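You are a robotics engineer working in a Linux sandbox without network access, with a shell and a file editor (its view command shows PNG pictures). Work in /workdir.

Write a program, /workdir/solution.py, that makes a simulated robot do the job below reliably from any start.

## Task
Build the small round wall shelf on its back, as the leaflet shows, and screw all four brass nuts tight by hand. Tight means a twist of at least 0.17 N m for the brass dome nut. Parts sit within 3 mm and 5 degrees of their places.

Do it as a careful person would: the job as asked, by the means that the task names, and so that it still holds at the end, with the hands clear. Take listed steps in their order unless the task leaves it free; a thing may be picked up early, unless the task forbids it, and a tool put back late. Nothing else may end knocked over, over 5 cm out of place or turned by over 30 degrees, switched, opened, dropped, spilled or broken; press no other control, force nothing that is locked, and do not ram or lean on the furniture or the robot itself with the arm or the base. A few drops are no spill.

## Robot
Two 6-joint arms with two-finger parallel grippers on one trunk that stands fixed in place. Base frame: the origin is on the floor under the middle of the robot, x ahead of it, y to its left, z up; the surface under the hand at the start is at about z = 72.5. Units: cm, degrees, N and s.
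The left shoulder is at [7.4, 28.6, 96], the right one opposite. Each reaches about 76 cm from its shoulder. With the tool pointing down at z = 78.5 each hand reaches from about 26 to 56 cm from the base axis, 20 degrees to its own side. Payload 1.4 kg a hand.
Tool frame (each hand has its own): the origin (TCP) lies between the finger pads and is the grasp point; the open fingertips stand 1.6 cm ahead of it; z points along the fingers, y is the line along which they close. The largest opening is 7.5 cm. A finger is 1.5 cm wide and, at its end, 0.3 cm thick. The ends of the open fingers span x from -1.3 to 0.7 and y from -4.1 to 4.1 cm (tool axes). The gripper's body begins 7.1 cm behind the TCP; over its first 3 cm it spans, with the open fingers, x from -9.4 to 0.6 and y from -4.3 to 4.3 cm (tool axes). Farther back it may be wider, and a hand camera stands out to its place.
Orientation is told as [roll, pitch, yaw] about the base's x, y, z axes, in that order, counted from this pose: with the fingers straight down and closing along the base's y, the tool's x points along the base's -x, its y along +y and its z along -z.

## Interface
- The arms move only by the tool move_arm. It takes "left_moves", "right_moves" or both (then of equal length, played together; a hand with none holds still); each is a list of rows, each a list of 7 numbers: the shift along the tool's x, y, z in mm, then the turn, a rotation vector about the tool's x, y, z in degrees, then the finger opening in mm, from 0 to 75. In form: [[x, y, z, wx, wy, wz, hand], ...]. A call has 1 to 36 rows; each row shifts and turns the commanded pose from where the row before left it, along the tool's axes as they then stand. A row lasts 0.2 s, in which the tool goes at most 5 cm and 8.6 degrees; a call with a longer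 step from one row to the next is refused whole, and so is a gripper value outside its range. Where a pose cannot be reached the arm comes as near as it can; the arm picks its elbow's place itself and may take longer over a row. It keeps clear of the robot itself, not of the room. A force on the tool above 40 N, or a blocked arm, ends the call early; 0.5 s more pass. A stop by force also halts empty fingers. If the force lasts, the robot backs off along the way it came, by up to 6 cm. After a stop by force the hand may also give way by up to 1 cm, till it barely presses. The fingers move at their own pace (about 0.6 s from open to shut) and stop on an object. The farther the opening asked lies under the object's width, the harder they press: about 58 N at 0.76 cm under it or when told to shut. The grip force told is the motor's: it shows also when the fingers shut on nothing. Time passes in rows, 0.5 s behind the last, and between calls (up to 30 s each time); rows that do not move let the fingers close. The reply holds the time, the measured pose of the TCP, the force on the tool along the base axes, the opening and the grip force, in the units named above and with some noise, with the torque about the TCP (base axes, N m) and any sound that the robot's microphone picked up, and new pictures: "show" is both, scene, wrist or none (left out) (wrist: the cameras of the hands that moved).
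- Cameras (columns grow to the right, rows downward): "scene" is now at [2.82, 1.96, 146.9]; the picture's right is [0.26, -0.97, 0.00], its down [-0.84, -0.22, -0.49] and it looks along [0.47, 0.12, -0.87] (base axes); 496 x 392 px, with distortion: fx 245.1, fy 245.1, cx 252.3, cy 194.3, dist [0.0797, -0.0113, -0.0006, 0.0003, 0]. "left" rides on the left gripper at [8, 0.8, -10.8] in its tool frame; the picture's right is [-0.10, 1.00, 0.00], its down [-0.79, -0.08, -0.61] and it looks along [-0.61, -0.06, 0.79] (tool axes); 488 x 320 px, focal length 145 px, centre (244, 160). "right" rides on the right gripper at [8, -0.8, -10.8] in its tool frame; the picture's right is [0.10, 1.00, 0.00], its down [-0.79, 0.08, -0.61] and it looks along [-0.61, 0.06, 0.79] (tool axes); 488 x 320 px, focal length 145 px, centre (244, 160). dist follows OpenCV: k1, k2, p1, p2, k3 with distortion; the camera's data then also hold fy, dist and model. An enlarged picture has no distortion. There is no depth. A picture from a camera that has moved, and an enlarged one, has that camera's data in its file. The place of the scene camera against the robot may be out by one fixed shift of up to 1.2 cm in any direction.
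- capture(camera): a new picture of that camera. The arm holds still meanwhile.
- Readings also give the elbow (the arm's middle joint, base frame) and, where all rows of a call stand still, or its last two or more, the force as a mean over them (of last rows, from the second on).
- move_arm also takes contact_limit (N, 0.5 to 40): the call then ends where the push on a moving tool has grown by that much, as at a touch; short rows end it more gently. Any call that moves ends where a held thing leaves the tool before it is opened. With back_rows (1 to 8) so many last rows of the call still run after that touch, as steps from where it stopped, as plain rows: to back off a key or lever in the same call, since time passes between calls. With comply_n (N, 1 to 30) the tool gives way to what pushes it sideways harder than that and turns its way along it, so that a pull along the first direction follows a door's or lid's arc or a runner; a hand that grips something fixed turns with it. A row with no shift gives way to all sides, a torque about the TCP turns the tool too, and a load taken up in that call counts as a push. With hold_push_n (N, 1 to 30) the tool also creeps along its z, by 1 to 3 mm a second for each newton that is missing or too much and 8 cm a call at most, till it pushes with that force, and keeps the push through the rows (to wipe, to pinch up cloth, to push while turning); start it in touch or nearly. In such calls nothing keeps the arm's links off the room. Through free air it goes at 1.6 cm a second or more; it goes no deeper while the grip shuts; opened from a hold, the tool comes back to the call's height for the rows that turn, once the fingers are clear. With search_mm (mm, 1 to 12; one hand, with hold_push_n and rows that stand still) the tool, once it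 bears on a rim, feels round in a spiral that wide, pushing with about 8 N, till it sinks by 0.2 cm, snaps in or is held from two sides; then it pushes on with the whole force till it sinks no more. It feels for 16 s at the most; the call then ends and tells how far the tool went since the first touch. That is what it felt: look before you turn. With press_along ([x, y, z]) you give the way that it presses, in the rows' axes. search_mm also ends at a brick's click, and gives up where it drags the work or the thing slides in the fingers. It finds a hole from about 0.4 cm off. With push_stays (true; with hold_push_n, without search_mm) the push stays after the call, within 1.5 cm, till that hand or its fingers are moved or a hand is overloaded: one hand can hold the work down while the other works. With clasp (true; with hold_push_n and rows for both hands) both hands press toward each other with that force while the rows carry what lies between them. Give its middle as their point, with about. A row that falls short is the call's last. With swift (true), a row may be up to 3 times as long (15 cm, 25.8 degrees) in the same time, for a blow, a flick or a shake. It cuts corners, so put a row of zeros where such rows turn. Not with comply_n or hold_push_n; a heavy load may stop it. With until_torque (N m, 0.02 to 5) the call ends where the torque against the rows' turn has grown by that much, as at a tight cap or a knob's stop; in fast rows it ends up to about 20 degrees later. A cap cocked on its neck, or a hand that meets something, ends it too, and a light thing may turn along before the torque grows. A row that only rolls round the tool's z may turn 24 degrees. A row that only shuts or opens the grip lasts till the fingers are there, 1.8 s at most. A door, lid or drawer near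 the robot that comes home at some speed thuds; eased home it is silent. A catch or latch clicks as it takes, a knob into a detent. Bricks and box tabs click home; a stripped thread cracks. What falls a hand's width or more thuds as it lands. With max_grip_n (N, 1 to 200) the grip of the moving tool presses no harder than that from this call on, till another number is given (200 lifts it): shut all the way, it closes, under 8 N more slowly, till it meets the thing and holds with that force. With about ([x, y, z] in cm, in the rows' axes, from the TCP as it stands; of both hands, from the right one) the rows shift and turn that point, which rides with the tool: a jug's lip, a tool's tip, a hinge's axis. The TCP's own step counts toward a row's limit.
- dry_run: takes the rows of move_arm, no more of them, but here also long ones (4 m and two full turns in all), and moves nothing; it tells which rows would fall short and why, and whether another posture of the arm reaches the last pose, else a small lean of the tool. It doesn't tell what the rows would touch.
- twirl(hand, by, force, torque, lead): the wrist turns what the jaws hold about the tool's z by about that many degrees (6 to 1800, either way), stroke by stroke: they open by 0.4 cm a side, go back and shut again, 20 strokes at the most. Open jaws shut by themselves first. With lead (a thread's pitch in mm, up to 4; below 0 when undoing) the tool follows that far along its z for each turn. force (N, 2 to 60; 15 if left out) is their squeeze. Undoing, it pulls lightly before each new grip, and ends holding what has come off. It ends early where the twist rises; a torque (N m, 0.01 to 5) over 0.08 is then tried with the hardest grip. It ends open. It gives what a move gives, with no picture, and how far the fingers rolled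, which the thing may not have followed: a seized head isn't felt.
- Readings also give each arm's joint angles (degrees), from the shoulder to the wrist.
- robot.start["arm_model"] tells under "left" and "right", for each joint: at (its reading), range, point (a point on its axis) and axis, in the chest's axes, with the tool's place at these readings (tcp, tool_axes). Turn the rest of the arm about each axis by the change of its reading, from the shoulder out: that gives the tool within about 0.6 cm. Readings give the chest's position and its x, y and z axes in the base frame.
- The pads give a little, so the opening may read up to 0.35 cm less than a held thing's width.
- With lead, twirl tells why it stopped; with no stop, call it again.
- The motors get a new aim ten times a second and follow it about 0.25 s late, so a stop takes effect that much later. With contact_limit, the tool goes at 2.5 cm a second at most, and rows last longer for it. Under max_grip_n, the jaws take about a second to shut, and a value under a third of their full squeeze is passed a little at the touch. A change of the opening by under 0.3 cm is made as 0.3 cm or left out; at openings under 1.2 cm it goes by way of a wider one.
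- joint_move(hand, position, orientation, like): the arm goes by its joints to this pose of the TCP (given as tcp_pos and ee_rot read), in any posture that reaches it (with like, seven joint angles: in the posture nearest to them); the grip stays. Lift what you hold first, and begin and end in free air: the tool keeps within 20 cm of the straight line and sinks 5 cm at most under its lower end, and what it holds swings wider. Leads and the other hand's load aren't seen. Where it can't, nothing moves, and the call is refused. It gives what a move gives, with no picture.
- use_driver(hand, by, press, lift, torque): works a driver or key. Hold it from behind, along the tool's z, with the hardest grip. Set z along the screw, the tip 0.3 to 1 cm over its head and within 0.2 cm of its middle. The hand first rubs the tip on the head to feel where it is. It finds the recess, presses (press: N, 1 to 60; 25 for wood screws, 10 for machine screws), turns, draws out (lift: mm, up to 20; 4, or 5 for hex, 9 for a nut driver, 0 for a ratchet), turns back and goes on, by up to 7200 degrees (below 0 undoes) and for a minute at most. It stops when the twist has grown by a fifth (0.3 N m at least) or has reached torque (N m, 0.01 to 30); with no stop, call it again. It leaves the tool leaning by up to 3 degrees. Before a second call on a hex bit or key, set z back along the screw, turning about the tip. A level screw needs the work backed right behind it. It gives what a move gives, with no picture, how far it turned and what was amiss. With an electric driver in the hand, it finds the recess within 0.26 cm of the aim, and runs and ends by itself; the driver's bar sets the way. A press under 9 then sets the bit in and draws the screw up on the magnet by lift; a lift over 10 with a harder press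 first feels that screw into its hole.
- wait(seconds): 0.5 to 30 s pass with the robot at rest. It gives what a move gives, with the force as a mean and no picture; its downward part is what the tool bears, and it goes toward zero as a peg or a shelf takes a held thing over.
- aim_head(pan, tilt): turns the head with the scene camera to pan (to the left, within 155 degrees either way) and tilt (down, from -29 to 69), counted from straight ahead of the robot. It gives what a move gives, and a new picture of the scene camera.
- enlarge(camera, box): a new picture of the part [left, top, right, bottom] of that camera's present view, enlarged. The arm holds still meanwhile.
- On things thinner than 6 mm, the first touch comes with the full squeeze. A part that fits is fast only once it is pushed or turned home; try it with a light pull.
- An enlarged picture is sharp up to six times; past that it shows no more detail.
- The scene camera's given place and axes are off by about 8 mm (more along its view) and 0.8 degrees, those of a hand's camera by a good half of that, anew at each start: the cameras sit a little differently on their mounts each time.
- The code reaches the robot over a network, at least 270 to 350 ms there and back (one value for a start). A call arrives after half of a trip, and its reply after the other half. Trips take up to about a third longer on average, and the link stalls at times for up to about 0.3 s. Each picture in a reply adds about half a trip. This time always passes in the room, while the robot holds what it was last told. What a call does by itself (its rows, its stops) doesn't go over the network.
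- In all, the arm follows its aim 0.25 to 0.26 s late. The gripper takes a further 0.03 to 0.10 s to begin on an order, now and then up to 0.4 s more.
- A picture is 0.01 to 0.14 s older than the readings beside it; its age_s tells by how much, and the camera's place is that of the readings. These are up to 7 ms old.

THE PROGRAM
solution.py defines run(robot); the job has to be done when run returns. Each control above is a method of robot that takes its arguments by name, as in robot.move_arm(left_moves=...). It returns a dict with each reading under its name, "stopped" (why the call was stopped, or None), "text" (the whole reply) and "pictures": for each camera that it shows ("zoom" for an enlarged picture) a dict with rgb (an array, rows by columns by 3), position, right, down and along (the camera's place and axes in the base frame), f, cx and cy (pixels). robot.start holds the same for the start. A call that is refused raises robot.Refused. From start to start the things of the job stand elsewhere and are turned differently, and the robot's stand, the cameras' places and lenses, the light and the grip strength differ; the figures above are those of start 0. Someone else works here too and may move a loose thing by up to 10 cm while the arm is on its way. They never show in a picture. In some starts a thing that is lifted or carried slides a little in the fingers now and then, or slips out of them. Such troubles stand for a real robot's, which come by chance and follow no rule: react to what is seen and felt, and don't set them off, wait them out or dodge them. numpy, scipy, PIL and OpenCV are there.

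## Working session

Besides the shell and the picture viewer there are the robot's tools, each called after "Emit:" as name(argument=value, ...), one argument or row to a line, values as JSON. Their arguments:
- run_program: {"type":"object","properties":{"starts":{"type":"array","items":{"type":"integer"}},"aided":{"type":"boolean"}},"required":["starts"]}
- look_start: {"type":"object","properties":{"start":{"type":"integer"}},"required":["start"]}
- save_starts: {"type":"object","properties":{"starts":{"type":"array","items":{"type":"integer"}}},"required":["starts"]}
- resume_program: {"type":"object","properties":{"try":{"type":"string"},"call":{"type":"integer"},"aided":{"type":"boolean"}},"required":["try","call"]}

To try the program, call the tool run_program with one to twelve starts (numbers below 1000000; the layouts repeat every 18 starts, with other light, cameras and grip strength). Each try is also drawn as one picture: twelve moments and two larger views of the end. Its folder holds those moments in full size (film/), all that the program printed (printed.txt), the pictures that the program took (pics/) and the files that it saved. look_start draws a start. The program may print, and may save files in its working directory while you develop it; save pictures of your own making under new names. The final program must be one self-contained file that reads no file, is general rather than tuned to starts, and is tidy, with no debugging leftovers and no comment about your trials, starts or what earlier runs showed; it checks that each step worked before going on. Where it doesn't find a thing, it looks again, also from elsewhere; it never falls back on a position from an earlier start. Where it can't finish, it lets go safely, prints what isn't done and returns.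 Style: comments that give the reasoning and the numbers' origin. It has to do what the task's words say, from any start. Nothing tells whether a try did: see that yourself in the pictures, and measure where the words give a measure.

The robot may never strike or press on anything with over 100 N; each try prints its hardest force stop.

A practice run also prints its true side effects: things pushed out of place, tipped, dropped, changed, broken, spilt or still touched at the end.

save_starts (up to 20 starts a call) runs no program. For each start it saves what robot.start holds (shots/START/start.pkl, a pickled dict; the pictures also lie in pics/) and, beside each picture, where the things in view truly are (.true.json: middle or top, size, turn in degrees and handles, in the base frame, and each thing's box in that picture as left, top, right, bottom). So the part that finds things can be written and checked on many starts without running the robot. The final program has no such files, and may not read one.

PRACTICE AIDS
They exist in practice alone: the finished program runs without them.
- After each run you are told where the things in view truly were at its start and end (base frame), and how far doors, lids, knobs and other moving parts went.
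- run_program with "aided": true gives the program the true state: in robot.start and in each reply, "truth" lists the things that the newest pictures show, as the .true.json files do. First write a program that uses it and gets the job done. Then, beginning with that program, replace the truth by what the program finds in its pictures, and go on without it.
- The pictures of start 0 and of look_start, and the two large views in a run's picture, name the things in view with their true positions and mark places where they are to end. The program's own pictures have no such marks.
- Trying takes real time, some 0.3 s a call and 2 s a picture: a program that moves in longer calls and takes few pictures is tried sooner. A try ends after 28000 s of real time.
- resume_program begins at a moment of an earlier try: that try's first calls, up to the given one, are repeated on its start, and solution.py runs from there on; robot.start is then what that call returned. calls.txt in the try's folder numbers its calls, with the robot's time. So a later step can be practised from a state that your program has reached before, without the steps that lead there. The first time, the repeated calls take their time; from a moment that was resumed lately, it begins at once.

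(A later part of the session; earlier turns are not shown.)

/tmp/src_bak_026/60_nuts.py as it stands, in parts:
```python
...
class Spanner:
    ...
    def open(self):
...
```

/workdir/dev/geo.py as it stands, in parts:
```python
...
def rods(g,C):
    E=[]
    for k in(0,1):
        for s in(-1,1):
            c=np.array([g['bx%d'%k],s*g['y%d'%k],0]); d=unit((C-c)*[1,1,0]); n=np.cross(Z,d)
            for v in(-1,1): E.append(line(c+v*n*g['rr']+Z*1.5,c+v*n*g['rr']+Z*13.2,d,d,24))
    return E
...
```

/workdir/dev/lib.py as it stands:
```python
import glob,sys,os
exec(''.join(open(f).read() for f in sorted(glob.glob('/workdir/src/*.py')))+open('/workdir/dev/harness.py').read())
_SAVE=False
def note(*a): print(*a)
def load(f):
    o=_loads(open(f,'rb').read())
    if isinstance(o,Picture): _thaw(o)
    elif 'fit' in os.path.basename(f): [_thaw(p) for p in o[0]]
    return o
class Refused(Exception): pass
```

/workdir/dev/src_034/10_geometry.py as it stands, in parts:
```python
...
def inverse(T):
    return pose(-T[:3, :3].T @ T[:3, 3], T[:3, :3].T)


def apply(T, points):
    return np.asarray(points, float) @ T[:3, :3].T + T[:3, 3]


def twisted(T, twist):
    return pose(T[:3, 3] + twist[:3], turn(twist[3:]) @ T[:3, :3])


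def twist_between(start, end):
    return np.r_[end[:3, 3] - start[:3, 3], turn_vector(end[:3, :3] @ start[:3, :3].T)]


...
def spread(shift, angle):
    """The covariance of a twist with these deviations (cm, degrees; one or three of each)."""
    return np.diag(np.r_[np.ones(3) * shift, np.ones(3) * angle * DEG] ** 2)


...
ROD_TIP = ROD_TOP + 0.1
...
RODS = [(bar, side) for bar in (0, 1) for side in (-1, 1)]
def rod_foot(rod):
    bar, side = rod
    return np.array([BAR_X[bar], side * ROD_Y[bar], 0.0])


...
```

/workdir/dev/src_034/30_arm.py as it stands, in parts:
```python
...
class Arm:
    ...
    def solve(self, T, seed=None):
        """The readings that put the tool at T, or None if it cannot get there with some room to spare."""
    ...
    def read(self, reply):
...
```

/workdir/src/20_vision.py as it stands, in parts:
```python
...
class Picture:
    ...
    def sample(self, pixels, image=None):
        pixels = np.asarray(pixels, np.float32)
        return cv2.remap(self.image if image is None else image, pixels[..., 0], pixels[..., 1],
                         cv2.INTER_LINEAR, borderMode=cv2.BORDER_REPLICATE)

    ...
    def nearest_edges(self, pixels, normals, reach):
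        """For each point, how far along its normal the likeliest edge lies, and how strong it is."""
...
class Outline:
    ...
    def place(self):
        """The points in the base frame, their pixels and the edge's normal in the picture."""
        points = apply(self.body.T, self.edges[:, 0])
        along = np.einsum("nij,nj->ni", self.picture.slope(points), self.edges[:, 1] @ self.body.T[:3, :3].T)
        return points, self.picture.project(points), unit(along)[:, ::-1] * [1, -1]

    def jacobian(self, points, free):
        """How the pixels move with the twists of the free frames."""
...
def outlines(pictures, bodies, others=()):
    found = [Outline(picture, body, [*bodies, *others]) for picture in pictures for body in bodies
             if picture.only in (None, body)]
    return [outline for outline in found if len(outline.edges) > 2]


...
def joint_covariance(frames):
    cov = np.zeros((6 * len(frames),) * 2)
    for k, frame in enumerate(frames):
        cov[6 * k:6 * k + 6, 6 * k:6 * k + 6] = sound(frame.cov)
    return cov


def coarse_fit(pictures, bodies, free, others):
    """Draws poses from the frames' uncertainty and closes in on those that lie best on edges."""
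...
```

View /workdir/dev/m.png

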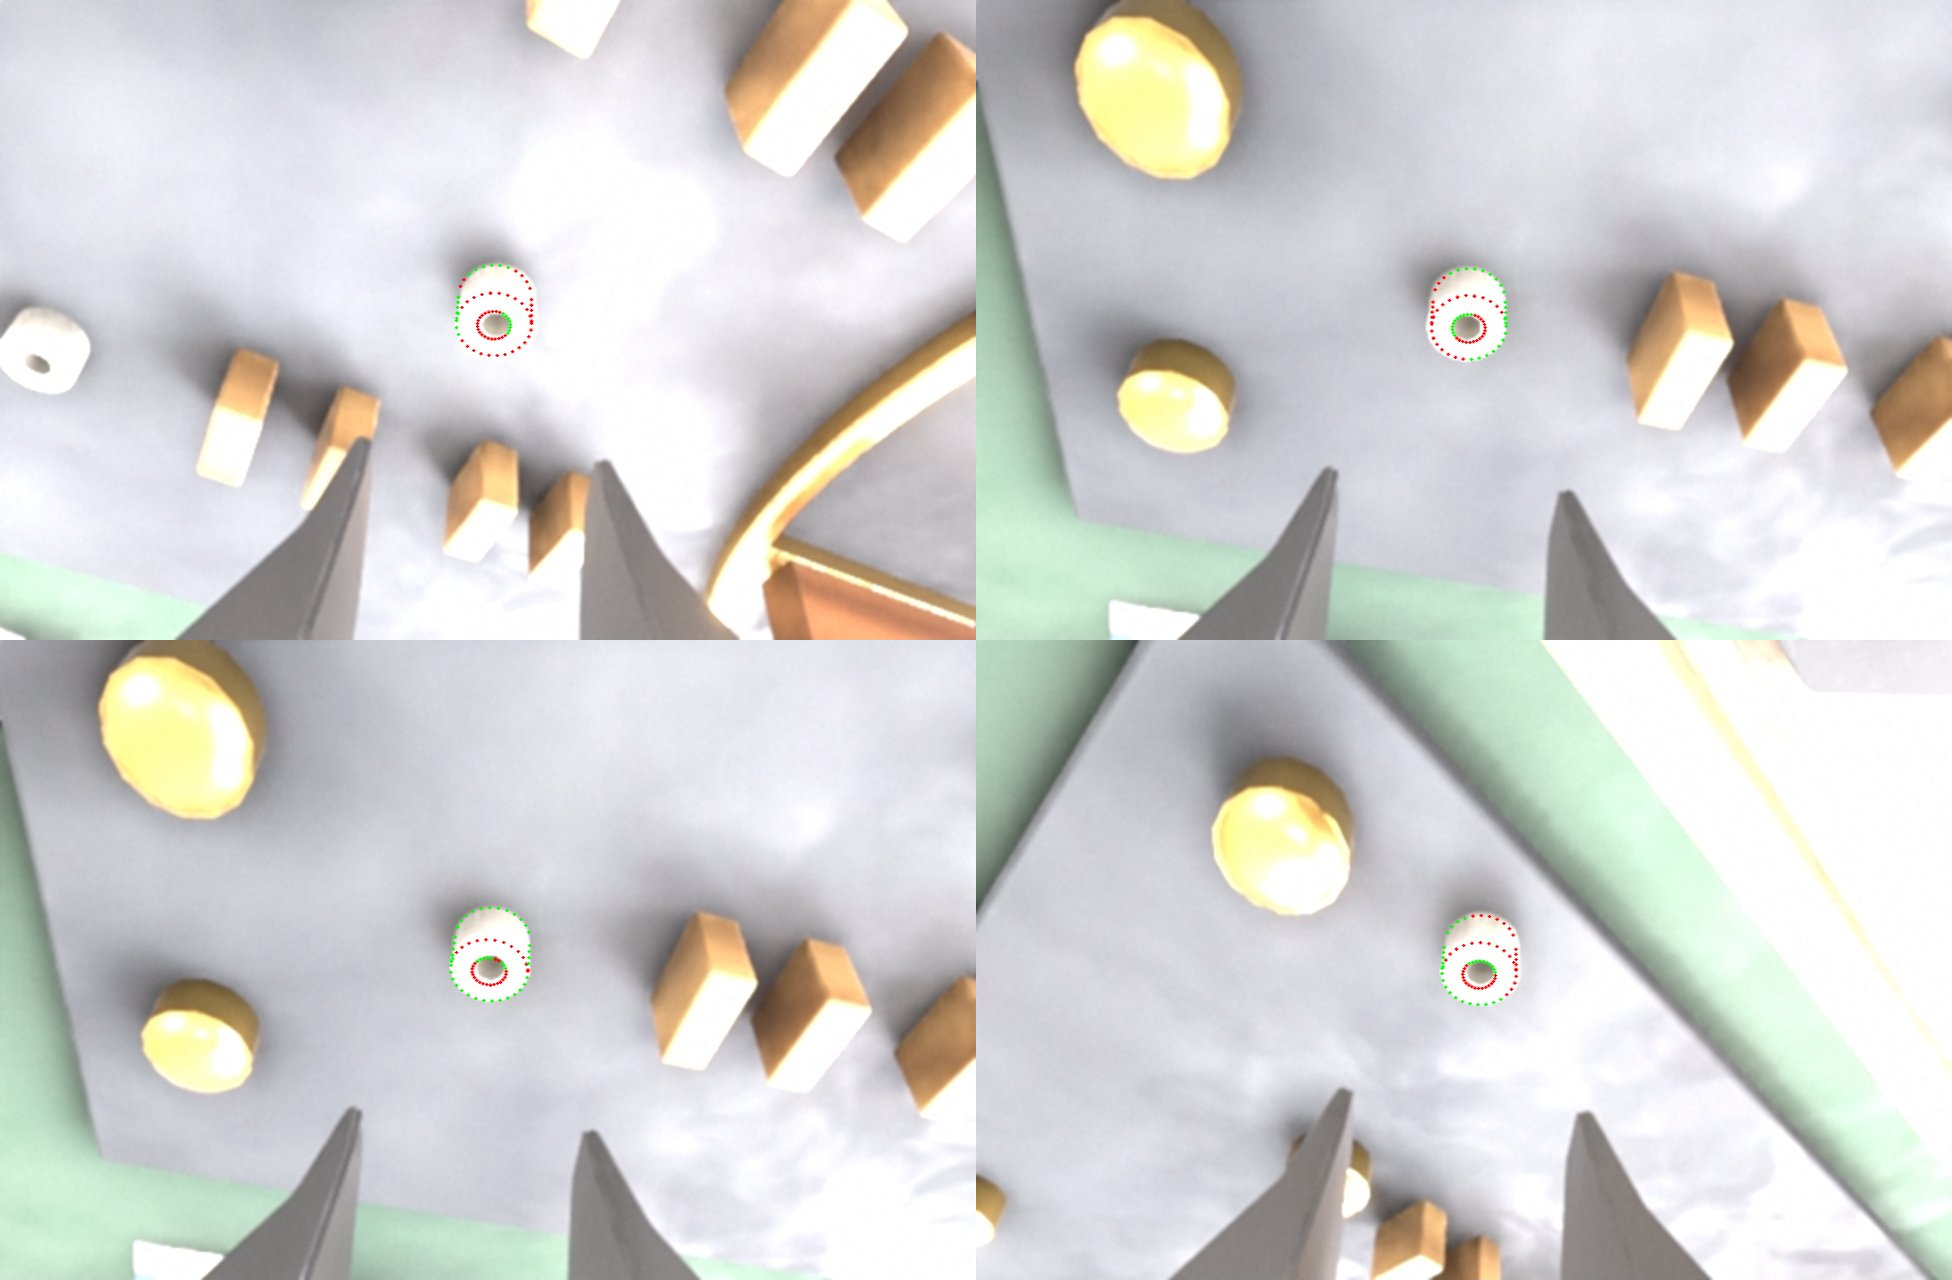

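```bash
cd /workdir; grep -n "fit(" src/*.py | grep -v "def " | cut -c1-170; grep -n "nearest_edges" src/*.py dev/harness.py | cut -c1-150; sed -n 1,40p src/10_geometry.py; sed -n 120,200p src/10_geometry.py
```

```text
src/20_vision.py:242:        coarse_fit(pictures, bodies, free, others)
src/40_cell.py:68:            result = fit(pictures, bodies, free, self.things, coarse or wider > 1, glare=0.5)
src/40_cell.py:94:        return support(fit(pictures, fingers, [arm.camera]), fingers) > SEEN
src/40_cell.py:107:                result = fit([picture], bodies, [hoop])
src/40_cell.py:120:                found.append((fit([picture], [plank], [plank], self.things)[plank][0], plank))
src/40_cell.py:140:        fit([front_picture], [self.front], [self.front])
src/40_cell.py:167:        fit(pictures, self.things, [self.head, *free], coarse=False)
src/40_cell.py:185:                share = support(fit([picture], riders, [thing], others), riders)
src/40_cell.py:195:            fit([self.photo(points=outline_points(*riders), margin=1)], riders, [thing], others)
src/40_cell.py:244:            share, count = fit([picture], [part], [part], self.things + others)[part]
src/50_job.py:44:        fit(self.watch(arm, arm.held, False), [tip], [tip], self.things + [arm.held], coarse=False)
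src/50_job.py:62:            found.append((fit(pictures, self.things, free, self.things)[front][0], front.local))
src/50_job.py:238:            found.append((fit([picture], [part], [part], self.things)[part][0], part))
src/20_vision.py:104:    def nearest_edges(self, pixels, normals, reach):
src/20_vision.py:249:            offset, outline.strength = outline.picture.nearest_edges(pixels, normals, reach)
dev/harness.py:31:            _, px, n = o.place(); off, st = p.nearest_edges(px, n, 2)
"""Builds the small round wall shelf: two planks, four spacers, the front hoop, four nuts.

The holes are only 1.5 mm wider than the rods, while the arms are soft and their
readings are out by millimetres and degrees. So every fit is steered by sight:
edge models of the parts are fitted to enlarged pictures, which gives the parts'
places and the hands' true poses, and the joints are then nudged into line.

Units are cm and degrees. Poses are 4 x 4 matrices in the base frame. A twist is a
shift (cm) and a turn (radians) about a pose's own origin, along the base's axes.
"""
import itertools

import cv2
import numpy as np
from scipy.spatial.transform import Rotation

X, Y, Z = np.eye(3)
DEG = np.pi / 180


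class Trouble(Exception):
    """A step that cannot be finished."""


class Dropped(Trouble):
    """What a hand held has left it."""


def best_first(options, surcharge):
    """Yields (cost, option) pairs, cheapest first, working out the slow `surcharge` only as needed.

    An infinite surcharge rules an option out.
    """
    ready = []
    for cost, option in sorted(options, key=lambda pair: pair[0]):
        while ready and ready[0][0] <= cost:
            yield ready.pop(0)
        extra = surcharge(option)
        if extra < np.inf:
            ready = sorted([*ready, (cost + extra, option)], key=lambda pair: pair[0])
    return turn(Z * yaw * DEG) @ turn(-Y * lean * DEG) @ FINGERS_DOWN


# ---------------------------------------------------------------- the parts' shapes
# Sizes as measured in pictures from many sides. A part's origin is the middle of its underside.

RING_OUTER, RING_INNER, HOOP_THICK = 15.44, 14.59, 0.82
BAR_X, BAR_HALF = (5.0, -7.0), 0.76             # the long bar and the short bar
ROD_Y, ROD_RADIUS, ROD_TOP = (11.2, 9.4), 0.29, 13.6
HOLE_RADIUS = 0.375
PLANK_HALF, PLANK_THICK, PLANK_HIGH = (13.1, 11.9), 1.39, 10.0
SPACER_RADIUS, SPACER_HIGH, SPACER_BORE = 0.805, 1.0, 0.355
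NUT_RADIUS, NUT_SIDE, NUT_HIGH = 1.24, 1.24, 1.7
BOARD_HALF, BOARD_THICK = (17.0, 47.0), 0.9
BOARD_OFFSET = 4.0                              # from the back hoop's middle to the board's, toward the front hoop
FRONT_HOOP_REST = 1.77                          # height of the blocks under the front hoop
# The blocks on the board, as (x, y, half length, half width, height): they hold the planks and bear the front hoop.
BLOCKS = ([(x, y + gap, 1.2, 0.5, 2.18) for x in (-6, 6) for y in (-25, -31.5) for gap in (-1.3, 1.3)]
          + [(x, y, 1.15, 1.15, FRONT_HOOP_REST) for x in BAR_X for y in (24, 36)])
# Edges are rounded, so parts touch up to 1 mm outside their outlines. These are the heights, as
# pictures give them, at which a part rests on its seat and at which it meets a rod's tip.
PLANK_SEAT, SPACER_SEAT, FRONT_SEAT, NUT_SEAT = np.cumsum([0.97, PLANK_HIGH, SPACER_HIGH, HOOP_THICK])
ROD_TIP = ROD_TOP + 0.1
PLANK_WEIGHT, HOOP_WEIGHT = (1.7, 1.55), 1.7    # N, from how far the wrist sags under each
TABLE_Z = 72.5                                  # from the robot's description
RODS = [(bar, side) for bar in (0, 1) for side in (-1, 1)]


def rod_foot(rod):
    bar, side = rod
    return np.array([BAR_X[bar], side * ROD_Y[bar], 0.0])


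SAMPLE = 0.2    # spacing of the points along a modelled edge


def straight_edge(a, b, face_1, face_2, trim=0.12):
    """Edge points as rows of (point, tangent, one face's normal, the other's).

    A normal's length is its face's width: a face too thin to resolve blurs the edge.
    """
    a, b = np.asarray(a, float), np.asarray(b, float)
    length = np.linalg.norm(b - a)
    along = np.linspace(trim, length - trim, max(2, int(length / SAMPLE)))
    points = a + along[:, None] * unit(b - a)
    return np.stack(np.broadcast_arrays(points, unit(b - a), face_1, face_2), 1)


def round_edge(centre, radius, face_1, face_2):
    """A level circular edge; each face's normal is given as (outward, upward)."""
    count = max(28, int(2 * np.pi * radius / SAMPLE))
    angle = (np.arange(count) + 0.5) * 2 * np.pi / count
    out = np.stack([np.cos(angle), np.sin(angle), 0 * angle], 1)
    return np.stack([centre + radius * out, np.cross(Z, out),
                     face_1[0] * out + face_1[1] * Z, face_2[0] * out + face_2[1] * Z], 1)


def box_edges(low, high):
    size, edges = np.subtract(high, low), []
    for k in range(3):
        i, j = (k + 1) % 3, (k + 2) % 3
        for side_i in (0, 1):
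            for side_j in (0, 1):
                a = low + np.eye(3)[i] * size[i] * side_i + np.eye(3)[j] * size[j] * side_j
                edges.append(straight_edge(a, a + np.eye(3)[k] * size[k],
                                           np.eye(3)[i] * (2 * side_i - 1) * size[j],
                                           np.eye(3)[j] * (2 * side_j - 1) * size[i]))
    return edges


def box_solid(low, high, inset=0.03):
    """A convex solid as planes (A, b) with A p <= b inside; the inset spares its own edges."""
    return np.r_[np.eye(3), -np.eye(3)], np.r_[high, np.negative(low)] - inset


def post_solid(foot, radius, height):
    angle = np.arange(12) * np.pi / 6
    A = np.r_[np.stack([np.cos(angle), np.sin(angle), 0 * angle], 1), [Z, -Z]]
    return A, A @ foot + np.r_[np.full(12, 0.93 * radius), height - 0.03, -0.03]
```

```bash
cd /workdir; for d in runs/03[236]_start*; do echo -n "${d:5} "; grep "identify spacer" $d/notes.txt | awk '{printf "%s ", $6}'; echo -n "| "; grep "identify nut" $d/notes.txt | awk '{printf "%s ", $6}'; echo; done
```

```text
032_start73 0.91 0.92 0.99 0.94 | 
032_start74 0.92 0.95 0.92 0.86 0.94 0.95 | 0.92 0.92 0.94 0.86 0.86 0.92 
032_start75 0.99 0.97 0.99 0.96 0.95 0.99 | 0.89 0.92 0.64 0.95 0.92 0.97 
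032_start76 0.97 1.00 0.90 1.00 0.92 | 0.95 0.98 0.98 0.84 0.94 0.95 0.97 
032_start78 0.76 0.78 0.94 0.96 0.90 | 0.78 0.85 0.91 0.88 0.91 
032_start80 0.96 0.95 0.97 0.00 0.94 0.96 | 0.94 0.88 0.86 0.91 
032_start83 0.97 1.00 0.99 0.97 0.99 | 0.92 0.95 0.95 0.68 0.92 
032_start84 0.97 0.99 0.97 0.00 0.95 0.99 0.92 | 0.82 0.82 0.91 0.85 0.97 0.82 0.97 
032_start85 0.99 1.00 0.91 1.00 0.18 0.99 0.92 | 0.92 0.95 0.66 0.89 0.97 0.59 0.62 0.66 0.70 0.86 
032_start87 0.95 0.92 0.95 0.97 0.95 | 0.92 0.86 0.95 0.90 0.89 0.95 0.92 
032_start88 0.99 1.00 0.90 0.97 0.92 | 0.91 0.94 0.87 0.76 0.88 0.74 
032_start89 0.96 0.96 0.89 0.94 0.59 0.94 0.88 0.91 0.88 | 0.95 0.80 0.59 0.32 0.94 0.88 0.95 0.90 
033_start100 0.99 1.00 0.94 0.99 0.99 | 0.91 0.88 0.95 0.89 0.87 0.94 
033_start101 0.97 0.96 0.99 0.99 0.99 | 0.94 0.97 0.69 0.94 0.94 
033_start104 0.99 0.95 0.97 0.95 0.87 0.99 | 0.82 0.85 0.94 0.83 0.83 
033_start105 0.99 1.00 0.97 0.99 1.00 | 0.95 0.94 0.88 0.89 0.88 0.97 
033_start106 0.97 0.99 0.98 0.95 0.97 | 0.91 0.88 0.95 0.76 0.84 0.92 0.95 
033_start90 0.95 0.95 0.92 0.94 0.91 | 0.95 0.89 0.89 0.88 0.91 0.89 
033_start91 0.94 0.96 0.94 0.97 0.97 0.96 | 0.95 0.86 0.85 0.81 0.92 0.80 
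033_start92 0.92 0.99 0.99 0.99 0.94 0.99 0.91 | 0.92 0.92 0.91 0.85 0.83 0.85 
033_start95 0.87 0.82 0.94 0.96 0.94 0.97 0.95 | 0.77 
033_start96 0.91 0.92 0.96 0.88 0.92 0.94 0.90 | 0.88 0.92 0.74 0.85 0.90 0.82 0.77 
033_start97 0.92 0.92 0.80 0.96 | 1.00 1.00 0.73 0.95 0.86 0.79 0.97 
033_start99 0.97 0.97 0.99 0.95 0.99 0.99 | 0.86 0.88 0.85 0.88 0.92 0.91 
036_start125 0.57 0.53 0.56 0.55 0.56 0.99 0.30 0.50 0.45 0.57 0.97 | 0.91 0.73 0.77 0.89 0.94 0.80 
036_start127 0.99 0.99 0.99 0.95 0.97 0.96 | 0.94 0.89 0.91 0.89 0.94 0.85 
036_start128 0.91 0.99 0.00 0.99 0.97 0.92 0.99 0.92 | 0.88 0.86 0.85 0.88 0.90 0.80 
036_start95 0.94 0.92 0.91 0.97 0.94 | 0.92 0.86 0.83 0.86 0.86 
```

```bash
cd /workdir; rm -rf dev/src_036; cp -r src dev/src_036; cat > dev/bloom.py <<'E'
exec(open('/workdir/dev/lib.py').read())
from scipy.linalg import block_diag
SIG=0.5
def glare_side(picture, pixels, normals):
    a,b=((picture.sample((pixels+k*normals)[None])[0]>245).mean(1) for k in (-2.5,2.5))
    return a-b
def fit2(pictures, bodies, free, others=(), coarse=True, glare=0.0):
    starts = [frame.local for frame in free]; n=6*len(free)
    prior = np.linalg.inv(block_diag(joint_covariance(free), np.eye(len(pictures))*SIG**2))
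    bloom=np.zeros(len(pictures))
    if coarse: coarse_fit(pictures, bodies, free, others)
    for number, reach in enumerate((5, 3.5, 2.5, 2, 2)):
        if number in (0, 2):
            seen = outlines(pictures, bodies, others)
        for outline in seen:
            _, pixels, normals = outline.place()
            offset, outline.strength = outline.picture.nearest_edges(pixels, normals, reach)
            outline.found = pixels + offset[:, None] * normals
            outline.side = np.outer(glare_side(outline.picture,outline.found,normals),[p is outline.picture for p in pictures])
        for _ in range(3):
            information = prior.copy()
            pull = prior @ np.concatenate([*(twist_between(f.local, T) for f, T in zip(free, starts)),-bloom])
            for outline in seen:
                points, pixels, normals = outline.place()
                J = np.c_[np.einsum("ni,nij->nj", normals, outline.jacobian(points, free)),outline.side]
                miss = ((outline.found - pixels) * normals).sum(1)-outline.side@bloom
                weight = 0.5 * outline.weight * (outline.strength / 15).clip(0, 1)
                weight /= 1 + (miss / (0.25 * reach)) ** 2
                information += J.T @ (J * weight[:, None])
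                pull += J.T @ (miss * weight)
            step = np.linalg.solve(information, pull)
            for k, frame in enumerate(free):
                frame.local = twisted(frame.local, step[6 * k:6 * k + 6])
            bloom+=step[n:]
    cov = np.linalg.inv(information)
    for k, frame in enumerate(free):
        frame.cov = cov[6 * k:6 * k + 6, 6 * k:6 * k + 6]
    hits = {body: [] for body in bodies}
    for outline in seen:
        _, pixels, normals = outline.place()
        miss = ((outline.found - pixels) * normals).sum(1)-outline.side@bloom
        burnt = outline.picture.sample(pixels[None])[0].min(1) > 245
        hits[outline.body].extend(np.where((abs(miss) < 1) & (outline.strength > 3.5), 1, glare * burnt))
    fit2.bloom=bloom
    return {body: (np.mean(hit) if hit else 0.0, len(hit)) for body, hit in hits.items()}
def both(f,prep=None):
    out=[]
    for fn in (_fit,fit2):
        pictures,bodies,free,others,coarse=load(f)
        if prep: prep(pictures,bodies,free)
        r=fn(pictures,bodies,free,others,coarse); out.append((r,bodies,free))
    return out
E
cat > /tmp/b1.py <<'E'
exec(open('/workdir/dev/bloom.py').read())
import re
for d in ['037_start125','036_start125','032_start78','033_start95','033_start97','036_start127','036_start128','032_start89']:
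    L=open(f'/workdir/runs/{d}/notes.txt').read().splitlines(); k=0
    for i,l in enumerate(L):
        if 'identify' in l:
            j=i-1
            while 'fit' in L[j-1].split('] ')[1][:3]: j-=1
            f=f"/workdir/runs/{d}/"+L[j].split('] ')[1].split()[0]+'.pkl'
            (r1,b1,f1),(r2,b2,f2)=both(f)
            print(d,l.split()[4],'%.2f -> %.2f'%(r1[b1[0]][0],r2[b2[0]][0]),'bloom',fit2.bloom,'shift',(f2[0].T-f1[0].T)[:3,3]); k+=1
            if k>7: break
E
python3 /tmp/b1.py
```

```text
037_start125 spacer 0.31 -> 0.44 bloom [0.81] shift [-0.01  0.06  0.  ]
037_start125 spacer 0.42 -> 0.87 bloom [1.07] shift [ 0.   -0.05 -0.  ]
037_start125 spacer 0.40 -> 0.86 bloom [1.07] shift [-0.06 -0.01 -0.01]
037_start125 spacer 0.36 -> 0.62 bloom [1.02] shift [ 0.06 -0.04 -0.  ]
037_start125 spacer 0.39 -> 0.86 bloom [1.13] shift [ 0.02 -0.07 -0.  ]
037_start125 spacer 0.31 -> 0.96 bloom [1.14] shift [ 0.01 -0.01 -0.01]
037_start125 spacer 0.38 -> 0.64 bloom [0.86] shift [-0.01  0.07  0.01]
037_start125 spacer 0.39 -> 0.69 bloom [1.] shift [-0.01  0.07  0.  ]
036_start125 spacer 0.44 -> 0.88 bloom [1.07] shift [ 0.02 -0.04 -0.  ]
036_start125 spacer 0.41 -> 0.87 bloom [1.07] shift [-0.01 -0.06 -0.  ]
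036_start125 spacer 0.44 -> 0.90 bloom [1.14] shift [-0.01 -0.06 -0.  ]
036_start125 spacer 0.42 -> 0.86 bloom [1.09] shift [-0.02 -0.06 -0.01]
036_start125 spacer 0.41 -> 0.95 bloom [1.02] shift [ 0.02 -0.02 -0.  ]
036_start125 spacer 0.99 -> 0.99 bloom [0.2] shift [ 0.  0. -0.]
036_start125 spacer 0.00 -> 0.00 bloom [0.] shift [0. 0. 0.]
036_start125 spacer 0.22 -> 0.88 bloom [1.16] shift [ 0.01 -0.    0.  ]
032_start78 spacer 0.76 -> 0.96 bloom [0.54] shift [-0.   -0.02 -0.01]
032_start78 spacer 0.78 -> 0.95 bloom [0.57] shift [ 0.01 -0.01 -0.01]
032_start78 spacer 0.94 -> 0.94 bloom [0.03] shift [-0.  0. -0.]
032_start78 spacer 0.96 -> 0.99 bloom [0.48] shift [ 0.01 -0.01  0.  ]
032_start78 spacer 0.90 -> 0.90 bloom [0.01] shift [-0. -0.  0.]
032_start78 nut 0.78 -> 0.78 bloom [0.06] shift [ 0. -0.  0.]
032_start78 nut 0.85 -> 0.85 bloom [0.01] shift [ 0.  0. -0.]
032_start78 nut 0.91 -> 0.91 bloom [0.07] shift [-0. -0.  0.]
033_start95 spacer 0.87 -> 0.90 bloom [0.38] shift [ 0. -0. -0.]
033_start95 spacer 0.82 -> 0.92 bloom [0.58] shift [ 0.01 -0.01 -0.  ]
033_start95 spacer 0.94 -> 0.94 bloom [0.52] shift [ 0. -0. -0.]
033_start95 spacer 0.96 -> 0.96 bloom [0.] shift [0. 0. 0.]
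033_start95 spacer 0.94 -> 0.94 bloom [0.] shift [0. 0. 0.]
033_start95 spacer 0.97 -> 0.97 bloom [0.19] shift [ 0.  0. -0.]
033_start95 spacer 0.95 -> 0.95 bloom [0.01] shift [-0. -0.  0.]
033_start95 nut 0.77 -> 0.78 bloom [-0.06] shift [-0. -0.  0.]
033_start97 spacer 0.92 -> 0.94 bloom [0.3] shift [ 0. -0. -0.]
033_start97 spacer 0.92 -> 0.94 bloom [0.26] shift [ 0. -0. -0.]
033_start97 spacer 0.80 -> 0.81 bloom [0.33] shift [-0.   -0.01 -0.01]
033_start97 spacer 0.96 -> 0.96 bloom [0.24] shift [ 0.  0. -0.]
033_start97 nut 1.00 -> 0.98 bloom [-0.14] shift [-0. -0.  0.]
033_start97 nut 1.00 -> 1.00 bloom [-0.12] shift [-0. -0.  0.]
033_start97 nut 0.52 -> 0.48 bloom [-0.29] shift [ 0.01 -0.03  0.  ]
033_start97 nut 0.95 -> 0.95 bloom [-0.06] shift [-0. -0.  0.]
036_start127 spacer 0.99 -> 0.99 bloom [0.] shift [0. 0. 0.]
036_start127 spacer 0.99 -> 0.99 bloom [0.] shift [0. 0. 0.]
036_start127 spacer 0.99 -> 0.99 bloom [0.] shift [0. 0. 0.]
036_start127 spacer 0.95 -> 0.95 bloom [0.] shift [0. 0. 0.]
036_start127 spacer 0.97 -> 0.97 bloom [0.] shift [0. 0. 0.]
036_start127 spacer 0.96 -> 0.96 bloom [0.04] shift [ 0. -0. -0.]
036_start127 nut 0.94 -> 0.94 bloom [0.] shift [0. 0. 0.]
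036_start127 nut 0.89 -> 0.89 bloom [-0.03] shift [-0.  0.  0.]
036_start128 spacer 0.41 -> 0.41 bloom [0.02] shift [0. 0. 0.]
036_start128 spacer 0.99 -> 0.99 bloom [0.] shift [0. 0. 0.]
036_start128 spacer 0.00 -> 0.00 bloom [0.] shift [0. 0. 0.]
036_start128 spacer 0.99 -> 0.99 bloom [0.36] shift [ 0.   -0.   -0.01]
036_start128 spacer 0.97 -> 0.97 bloom [0.36] shift [ 0. -0. -0.]
036_start128 spacer 0.92 -> 0.92 bloom [0.15] shift [ 0. -0. -0.]
036_start128 spacer 0.99 -> 0.99 bloom [0.34] shift [ 0. -0. -0.]
036_start128 spacer 0.92 -> 0.92 bloom [0.18] shift [ 0. -0. -0.]
032_start89 spacer 0.96 -> 0.96 bloom [0.22] shift [ 0. -0. -0.]
032_start89 spacer 0.96 -> 0.96 bloom [0.] shift [0. 0. 0.]
032_start89 spacer 0.27 -> 0.27 bloom [0.] shift [0. 0. 0.]
032_start89 spacer 0.94 -> 0.94 bloom [0.] shift [0. 0. 0.]
032_start89 spacer 0.38 -> 0.38 bloom [0.] shift [0. 0. 0.]
032_start89 spacer 0.94 -> 0.95 bloom [0.24] shift [ 0. -0. -0.]
032_start89 spacer 0.88 -> 0.88 bloom [0.32] shift [-0.  0. -0.]
032_start89 spacer 0.91 -> 0.91 bloom [0.19] shift [-0. -0. -0.]
```

```bash
cd /workdir; cat > /tmp/b2.py <<'E'
exec(open('/workdir/dev/bloom.py').read())
import re,collections
def prep(pictures,bodies,free):
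    free[1].cov=free[1].cov+spread(0.12,0.7); free[0].cov=free[0].cov*2
def rel(free):
    part,hoop=free[1],free[2]
    h=apply(inverse(hoop.T)@part.T,part.shape.holes); rods=np.array([rod_foot(r) for r in RODS])
    d=h[:,None,:2]-rods[None,:,:2]; k=np.linalg.norm(d,axis=2).argmin(1)
    return np.c_[d[np.arange(len(h)),k],ROD_TIP-h[:,2]]
runs=sorted(glob.glob('/workdir/runs/03[236]_start*'))[int(sys.argv[1])::2]
for d in runs:
    L=[l for l in open(d+'/notes.txt').read().splitlines() if '] ' in l]; S=collections.defaultdict(list)
    for i,l in enumerate(L):
        if not(' DIP ' in l or ' SLIDE ' in l) or '] fit' not in L[i-1]: continue
        f=d+'/'+L[i-1].split('] ')[1].split()[0]+'.pkl'
        dep=float(re.findall(r'-?\d+\.\d*',l.split('push')[1])[0])
        snag=L[i+1].endswith('SNAG 0')
        free=load(f)[2]
        if len(free)!=3: continue
        kind=getattr(free[1],'kind','plank')
        if not(dep>1.2 or (kind=='nut' and dep>0.2) or snag): continue
        key=kind+('S' if snag else '')
        if len(S[key])>=5: continue
        (r1,b1,f1),(r2,b2,f2)=both(f,prep)
        S[key].append((rel(f1),rel(f2),r1[f1[1]][0],r2[f2[1]][0],fit2.bloom[0]))
    out=[]
    for k,v in sorted(S.items()):
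        a=np.concatenate([x[0] for x in v]); b=np.concatenate([x[1] for x in v])
        rms=lambda x:np.sqrt((x[:,:2]**2).sum(1).mean())
        out.append(('%s dep %.2f>%.2f'%(k,a[:,2].mean(),b[:,2].mean()) if k[-1]=='S' else '%s lat %.3f>%.3f dz%+.3f'%(k,rms(a),rms(b),(b-a)[:,2].mean()))+' sh %.2f>%.2f b%.1f'%tuple(np.mean([x[2:] for x in v],0)))
    print(d.split('/')[-1],*out,sep=' | ',flush=True)
E
(OMP_NUM_THREADS=1 python3 /tmp/b2.py 0 > /tmp/o0 2>&1 & OMP_NUM_THREADS=1 python3 /tmp/b2.py 1 > /tmp/o1 2>&1 & wait); sort /tmp/o0 /tmp/o1
```

```text
032_start73 | plank lat 0.093>0.093 dz-0.000 sh 0.96>0.96 b0.0 | spacer lat 0.072>0.072 dz-0.000 sh 0.95>0.95 b0.0 | spacerS dep 0.06>0.06 sh 0.93>0.93 b0.0
032_start74 | nut lat 0.067>0.067 dz-0.000 sh 0.87>0.87 b0.0 | plank lat 0.112>0.108 dz+0.003 sh 0.97>0.97 b0.1 | spacer lat 0.154>0.154 dz+0.000 sh 0.89>0.90 b0.2 | spacerS dep -0.10>-0.10 sh 0.94>0.94 b0.0
032_start75 | nut lat 0.054>0.054 dz-0.001 sh 0.86>0.87 b0.1 | plank lat 0.128>0.128 dz-0.001 sh 0.94>0.94 b0.1 | spacer lat 0.072>0.071 dz+0.001 sh 0.97>0.97 b-0.0
032_start76 | nut lat 0.053>0.051 dz-0.001 sh 0.87>0.87 b0.0 | plank lat 0.076>0.077 dz-0.001 sh 0.81>0.82 b0.1 | spacer lat 0.142>0.141 dz+0.002 sh 0.95>0.94 b0.2
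032_start78 | nut lat 0.072>0.067 dz-0.005 sh 0.80>0.81 b0.3 | nutS dep 0.17>0.17 sh 0.74>0.74 b0.1 | plank lat 0.079>0.079 dz+0.000 sh 1.00>1.00 b0.1 | spacer lat 0.110>0.100 dz+0.001 sh 0.86>0.86 b0.5
032_start80 | nut lat 0.091>0.090 dz+0.000 sh 0.79>0.80 b0.1 | plank lat 0.091>0.092 dz+0.001 sh 0.91>0.92 b0.2 | spacer lat 0.104>0.098 dz+0.004 sh 0.89>0.89 b0.1
032_start83 | nut lat 0.093>0.094 dz-0.000 sh 0.83>0.83 b-0.1 | nutS dep 0.11>0.11 sh 0.89>0.89 b-0.0 | plank lat 0.107>0.107 dz+0.007 sh 0.91>0.92 b0.3 | spacer lat 0.098>0.094 dz+0.004 sh 0.94>0.94 b0.0
032_start84 | nut lat 0.089>0.088 dz-0.000 sh 0.85>0.83 b0.2 | plank lat 0.092>0.091 dz-0.000 sh 0.98>0.98 b0.1 | spacer lat 0.086>0.087 dz+0.001 sh 0.94>0.95 b0.2 | spacerS dep 0.09>0.09 sh 0.95>0.95 b0.2
032_start85 | nut lat 0.053>0.050 dz-0.002 sh 0.87>0.87 b0.1 | plank lat 0.097>0.098 dz+0.002 sh 0.95>0.95 b-0.0 | spacer lat 0.115>0.115 dz-0.000 sh 0.96>0.96 b0.0
032_start87 | nut lat 0.047>0.044 dz-0.005 sh 0.85>0.85 b0.1 | plank lat 0.111>0.114 dz+0.004 sh 0.91>0.91 b0.3 | plankS dep 0.14>0.14 sh 0.88>0.87 b0.3 | spacer lat 0.167>0.169 dz+0.002 sh 0.93>0.92 b0.2
032_start88 | nut lat 0.077>0.079 dz+0.005 sh 0.81>0.81 b0.0 | nutS dep 0.10>0.10 sh 0.82>0.82 b0.1 | plank lat 0.071>0.071 dz+0.002 sh 0.90>0.90 b0.1 | spacer lat 0.141>0.139 dz+0.003 sh 0.96>0.96 b0.1
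032_start89 | nut lat 0.058>0.059 dz+0.002 sh 0.75>0.75 b-0.3 | plank lat 0.067>0.066 dz+0.002 sh 0.98>0.98 b0.0 | spacer lat 0.079>0.079 dz+0.001 sh 0.96>0.96 b0.1
033_start100 | nut lat 0.065>0.067 dz+0.004 sh 0.83>0.84 b-0.1 | plank lat 0.112>0.115 dz-0.001 sh 0.87>0.87 b0.2 | spacer lat 0.125>0.118 dz+0.007 sh 0.92>0.92 b0.2
033_start101 | nut lat 0.095>0.095 dz-0.001 sh 0.88>0.88 b0.0 | plank lat 0.098>0.098 dz+0.002 sh 0.93>0.93 b0.2 | spacer lat 0.112>0.105 dz+0.013 sh 0.92>0.91 b0.3
033_start104 | nut lat 0.052>0.054 dz+0.001 sh 0.88>0.88 b-0.0 | plank lat 0.102>0.109 dz+0.007 sh 0.98>0.98 b0.2 | spacer lat 0.112>0.111 dz-0.001 sh 0.94>0.95 b0.1
033_start105 | nut lat 0.048>0.051 dz-0.001 sh 0.86>0.86 b0.1 | plank lat 0.133>0.134 dz+0.003 sh 0.96>0.96 b0.3 | spacer lat 0.114>0.116 dz+0.001 sh 0.95>0.93 b0.1
033_start106 | nut lat 0.082>0.082 dz-0.001 sh 0.71>0.73 b0.1 | plank lat 0.080>0.080 dz+0.001 sh 0.87>0.87 b0.1 | plankS dep 0.15>0.15 sh 0.92>0.92 b0.0 | spacer lat 0.100>0.101 dz-0.001 sh 0.92>0.92 b0.3
033_start90 | nut lat 0.062>0.062 dz-0.004 sh 0.87>0.86 b0.2 | plank lat 0.076>0.074 dz+0.002 sh 0.97>0.96 b0.3 | plankS dep 0.28>0.29 sh 0.67>0.67 b0.3 | spacer lat 0.100>0.100 dz+0.003 sh 0.91>0.91 b0.0
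033_start91 | nut lat 0.077>0.076 dz-0.000 sh 0.88>0.88 b0.0 | plank lat 0.075>0.075 dz+0.003 sh 0.95>0.95 b0.2 | spacer lat 0.082>0.082 dz+0.001 sh 0.97>0.97 b0.1
033_start92 | nut lat 0.072>0.061 dz+0.003 sh 0.84>0.83 b-0.2 | plank lat 0.123>0.123 dz-0.000 sh 0.95>0.95 b-0.1 | spacer lat 0.078>0.080 dz-0.001 sh 0.93>0.92 b0.2
033_start95 | nut lat 0.039>0.038 dz+0.000 sh 0.64>0.64 b0.2 | plank lat 0.085>0.087 dz+0.001 sh 0.89>0.90 b0.4 | spacer lat 0.112>0.112 dz+0.002 sh 0.87>0.88 b0.4
033_start96 | nut lat 0.073>0.071 dz-0.001 sh 0.79>0.80 b0.0 | plank lat 0.097>0.101 dz+0.000 sh 0.99>0.99 b0.0 | spacer lat 0.122>0.122 dz-0.000 sh 0.91>0.91 b0.0
033_start97 | nut lat 0.114>0.113 dz+0.000 sh 0.88>0.88 b0.1 | plank lat 0.120>0.122 dz+0.001 sh 0.86>0.87 b0.3 | spacer lat 0.116>0.110 dz+0.007 sh 0.98>0.97 b0.3
033_start99 | nut lat 0.060>0.060 dz+0.001 sh 0.78>0.79 b-0.0 | nutS dep 0.06>0.06 sh 0.90>0.90 b0.2 | plank lat 0.097>0.097 dz+0.001 sh 0.97>0.97 b0.2 | spacer lat 0.059>0.059 dz+0.001 sh 0.94>0.93 b0.1
036_start125 | nut lat 0.048>0.043 dz-0.007 sh 0.78>0.77 b0.4 | plank lat 0.122>0.116 dz+0.001 sh 0.95>0.95 b1.0 | spacer lat 0.083>0.089 dz-0.011 sh 0.74>0.79 b0.7 | spacerS dep -0.28>-0.19 sh 0.47>0.75 b1.1
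036_start127 | nut lat 0.056>0.059 dz-0.002 sh 0.82>0.81 b0.0 | plank lat 0.082>0.082 dz+0.000 sh 0.96>0.96 b0.0 | spacer lat 0.093>0.093 dz+0.000 sh 0.94>0.94 b0.0
036_start128 | nut lat 0.062>0.055 dz-0.003 sh 0.83>0.83 b-0.0 | nutS dep 0.06>0.06 sh 0.94>0.94 b0.2 | plank lat 0.106>0.111 dz+0.002 sh 0.99>0.99 b0.1 | spacer lat 0.070>0.071 dz-0.000 sh 0.92>0.92 b0.4
036_start95 | nut lat 0.091>0.090 dz+0.001 sh 0.78>0.79 b0.1 | plank lat 0.115>0.116 dz+0.003 sh 0.94>0.93 b0.2 | plankS dep 0.03>0.04 sh 0.84>0.82 b0.5 | spacer lat 0.092>0.093 dz+0.004 sh 0.90>0.89 b0.3 | spacerS dep 0.00>0.00 sh 0.84>0.84 b0.2
```

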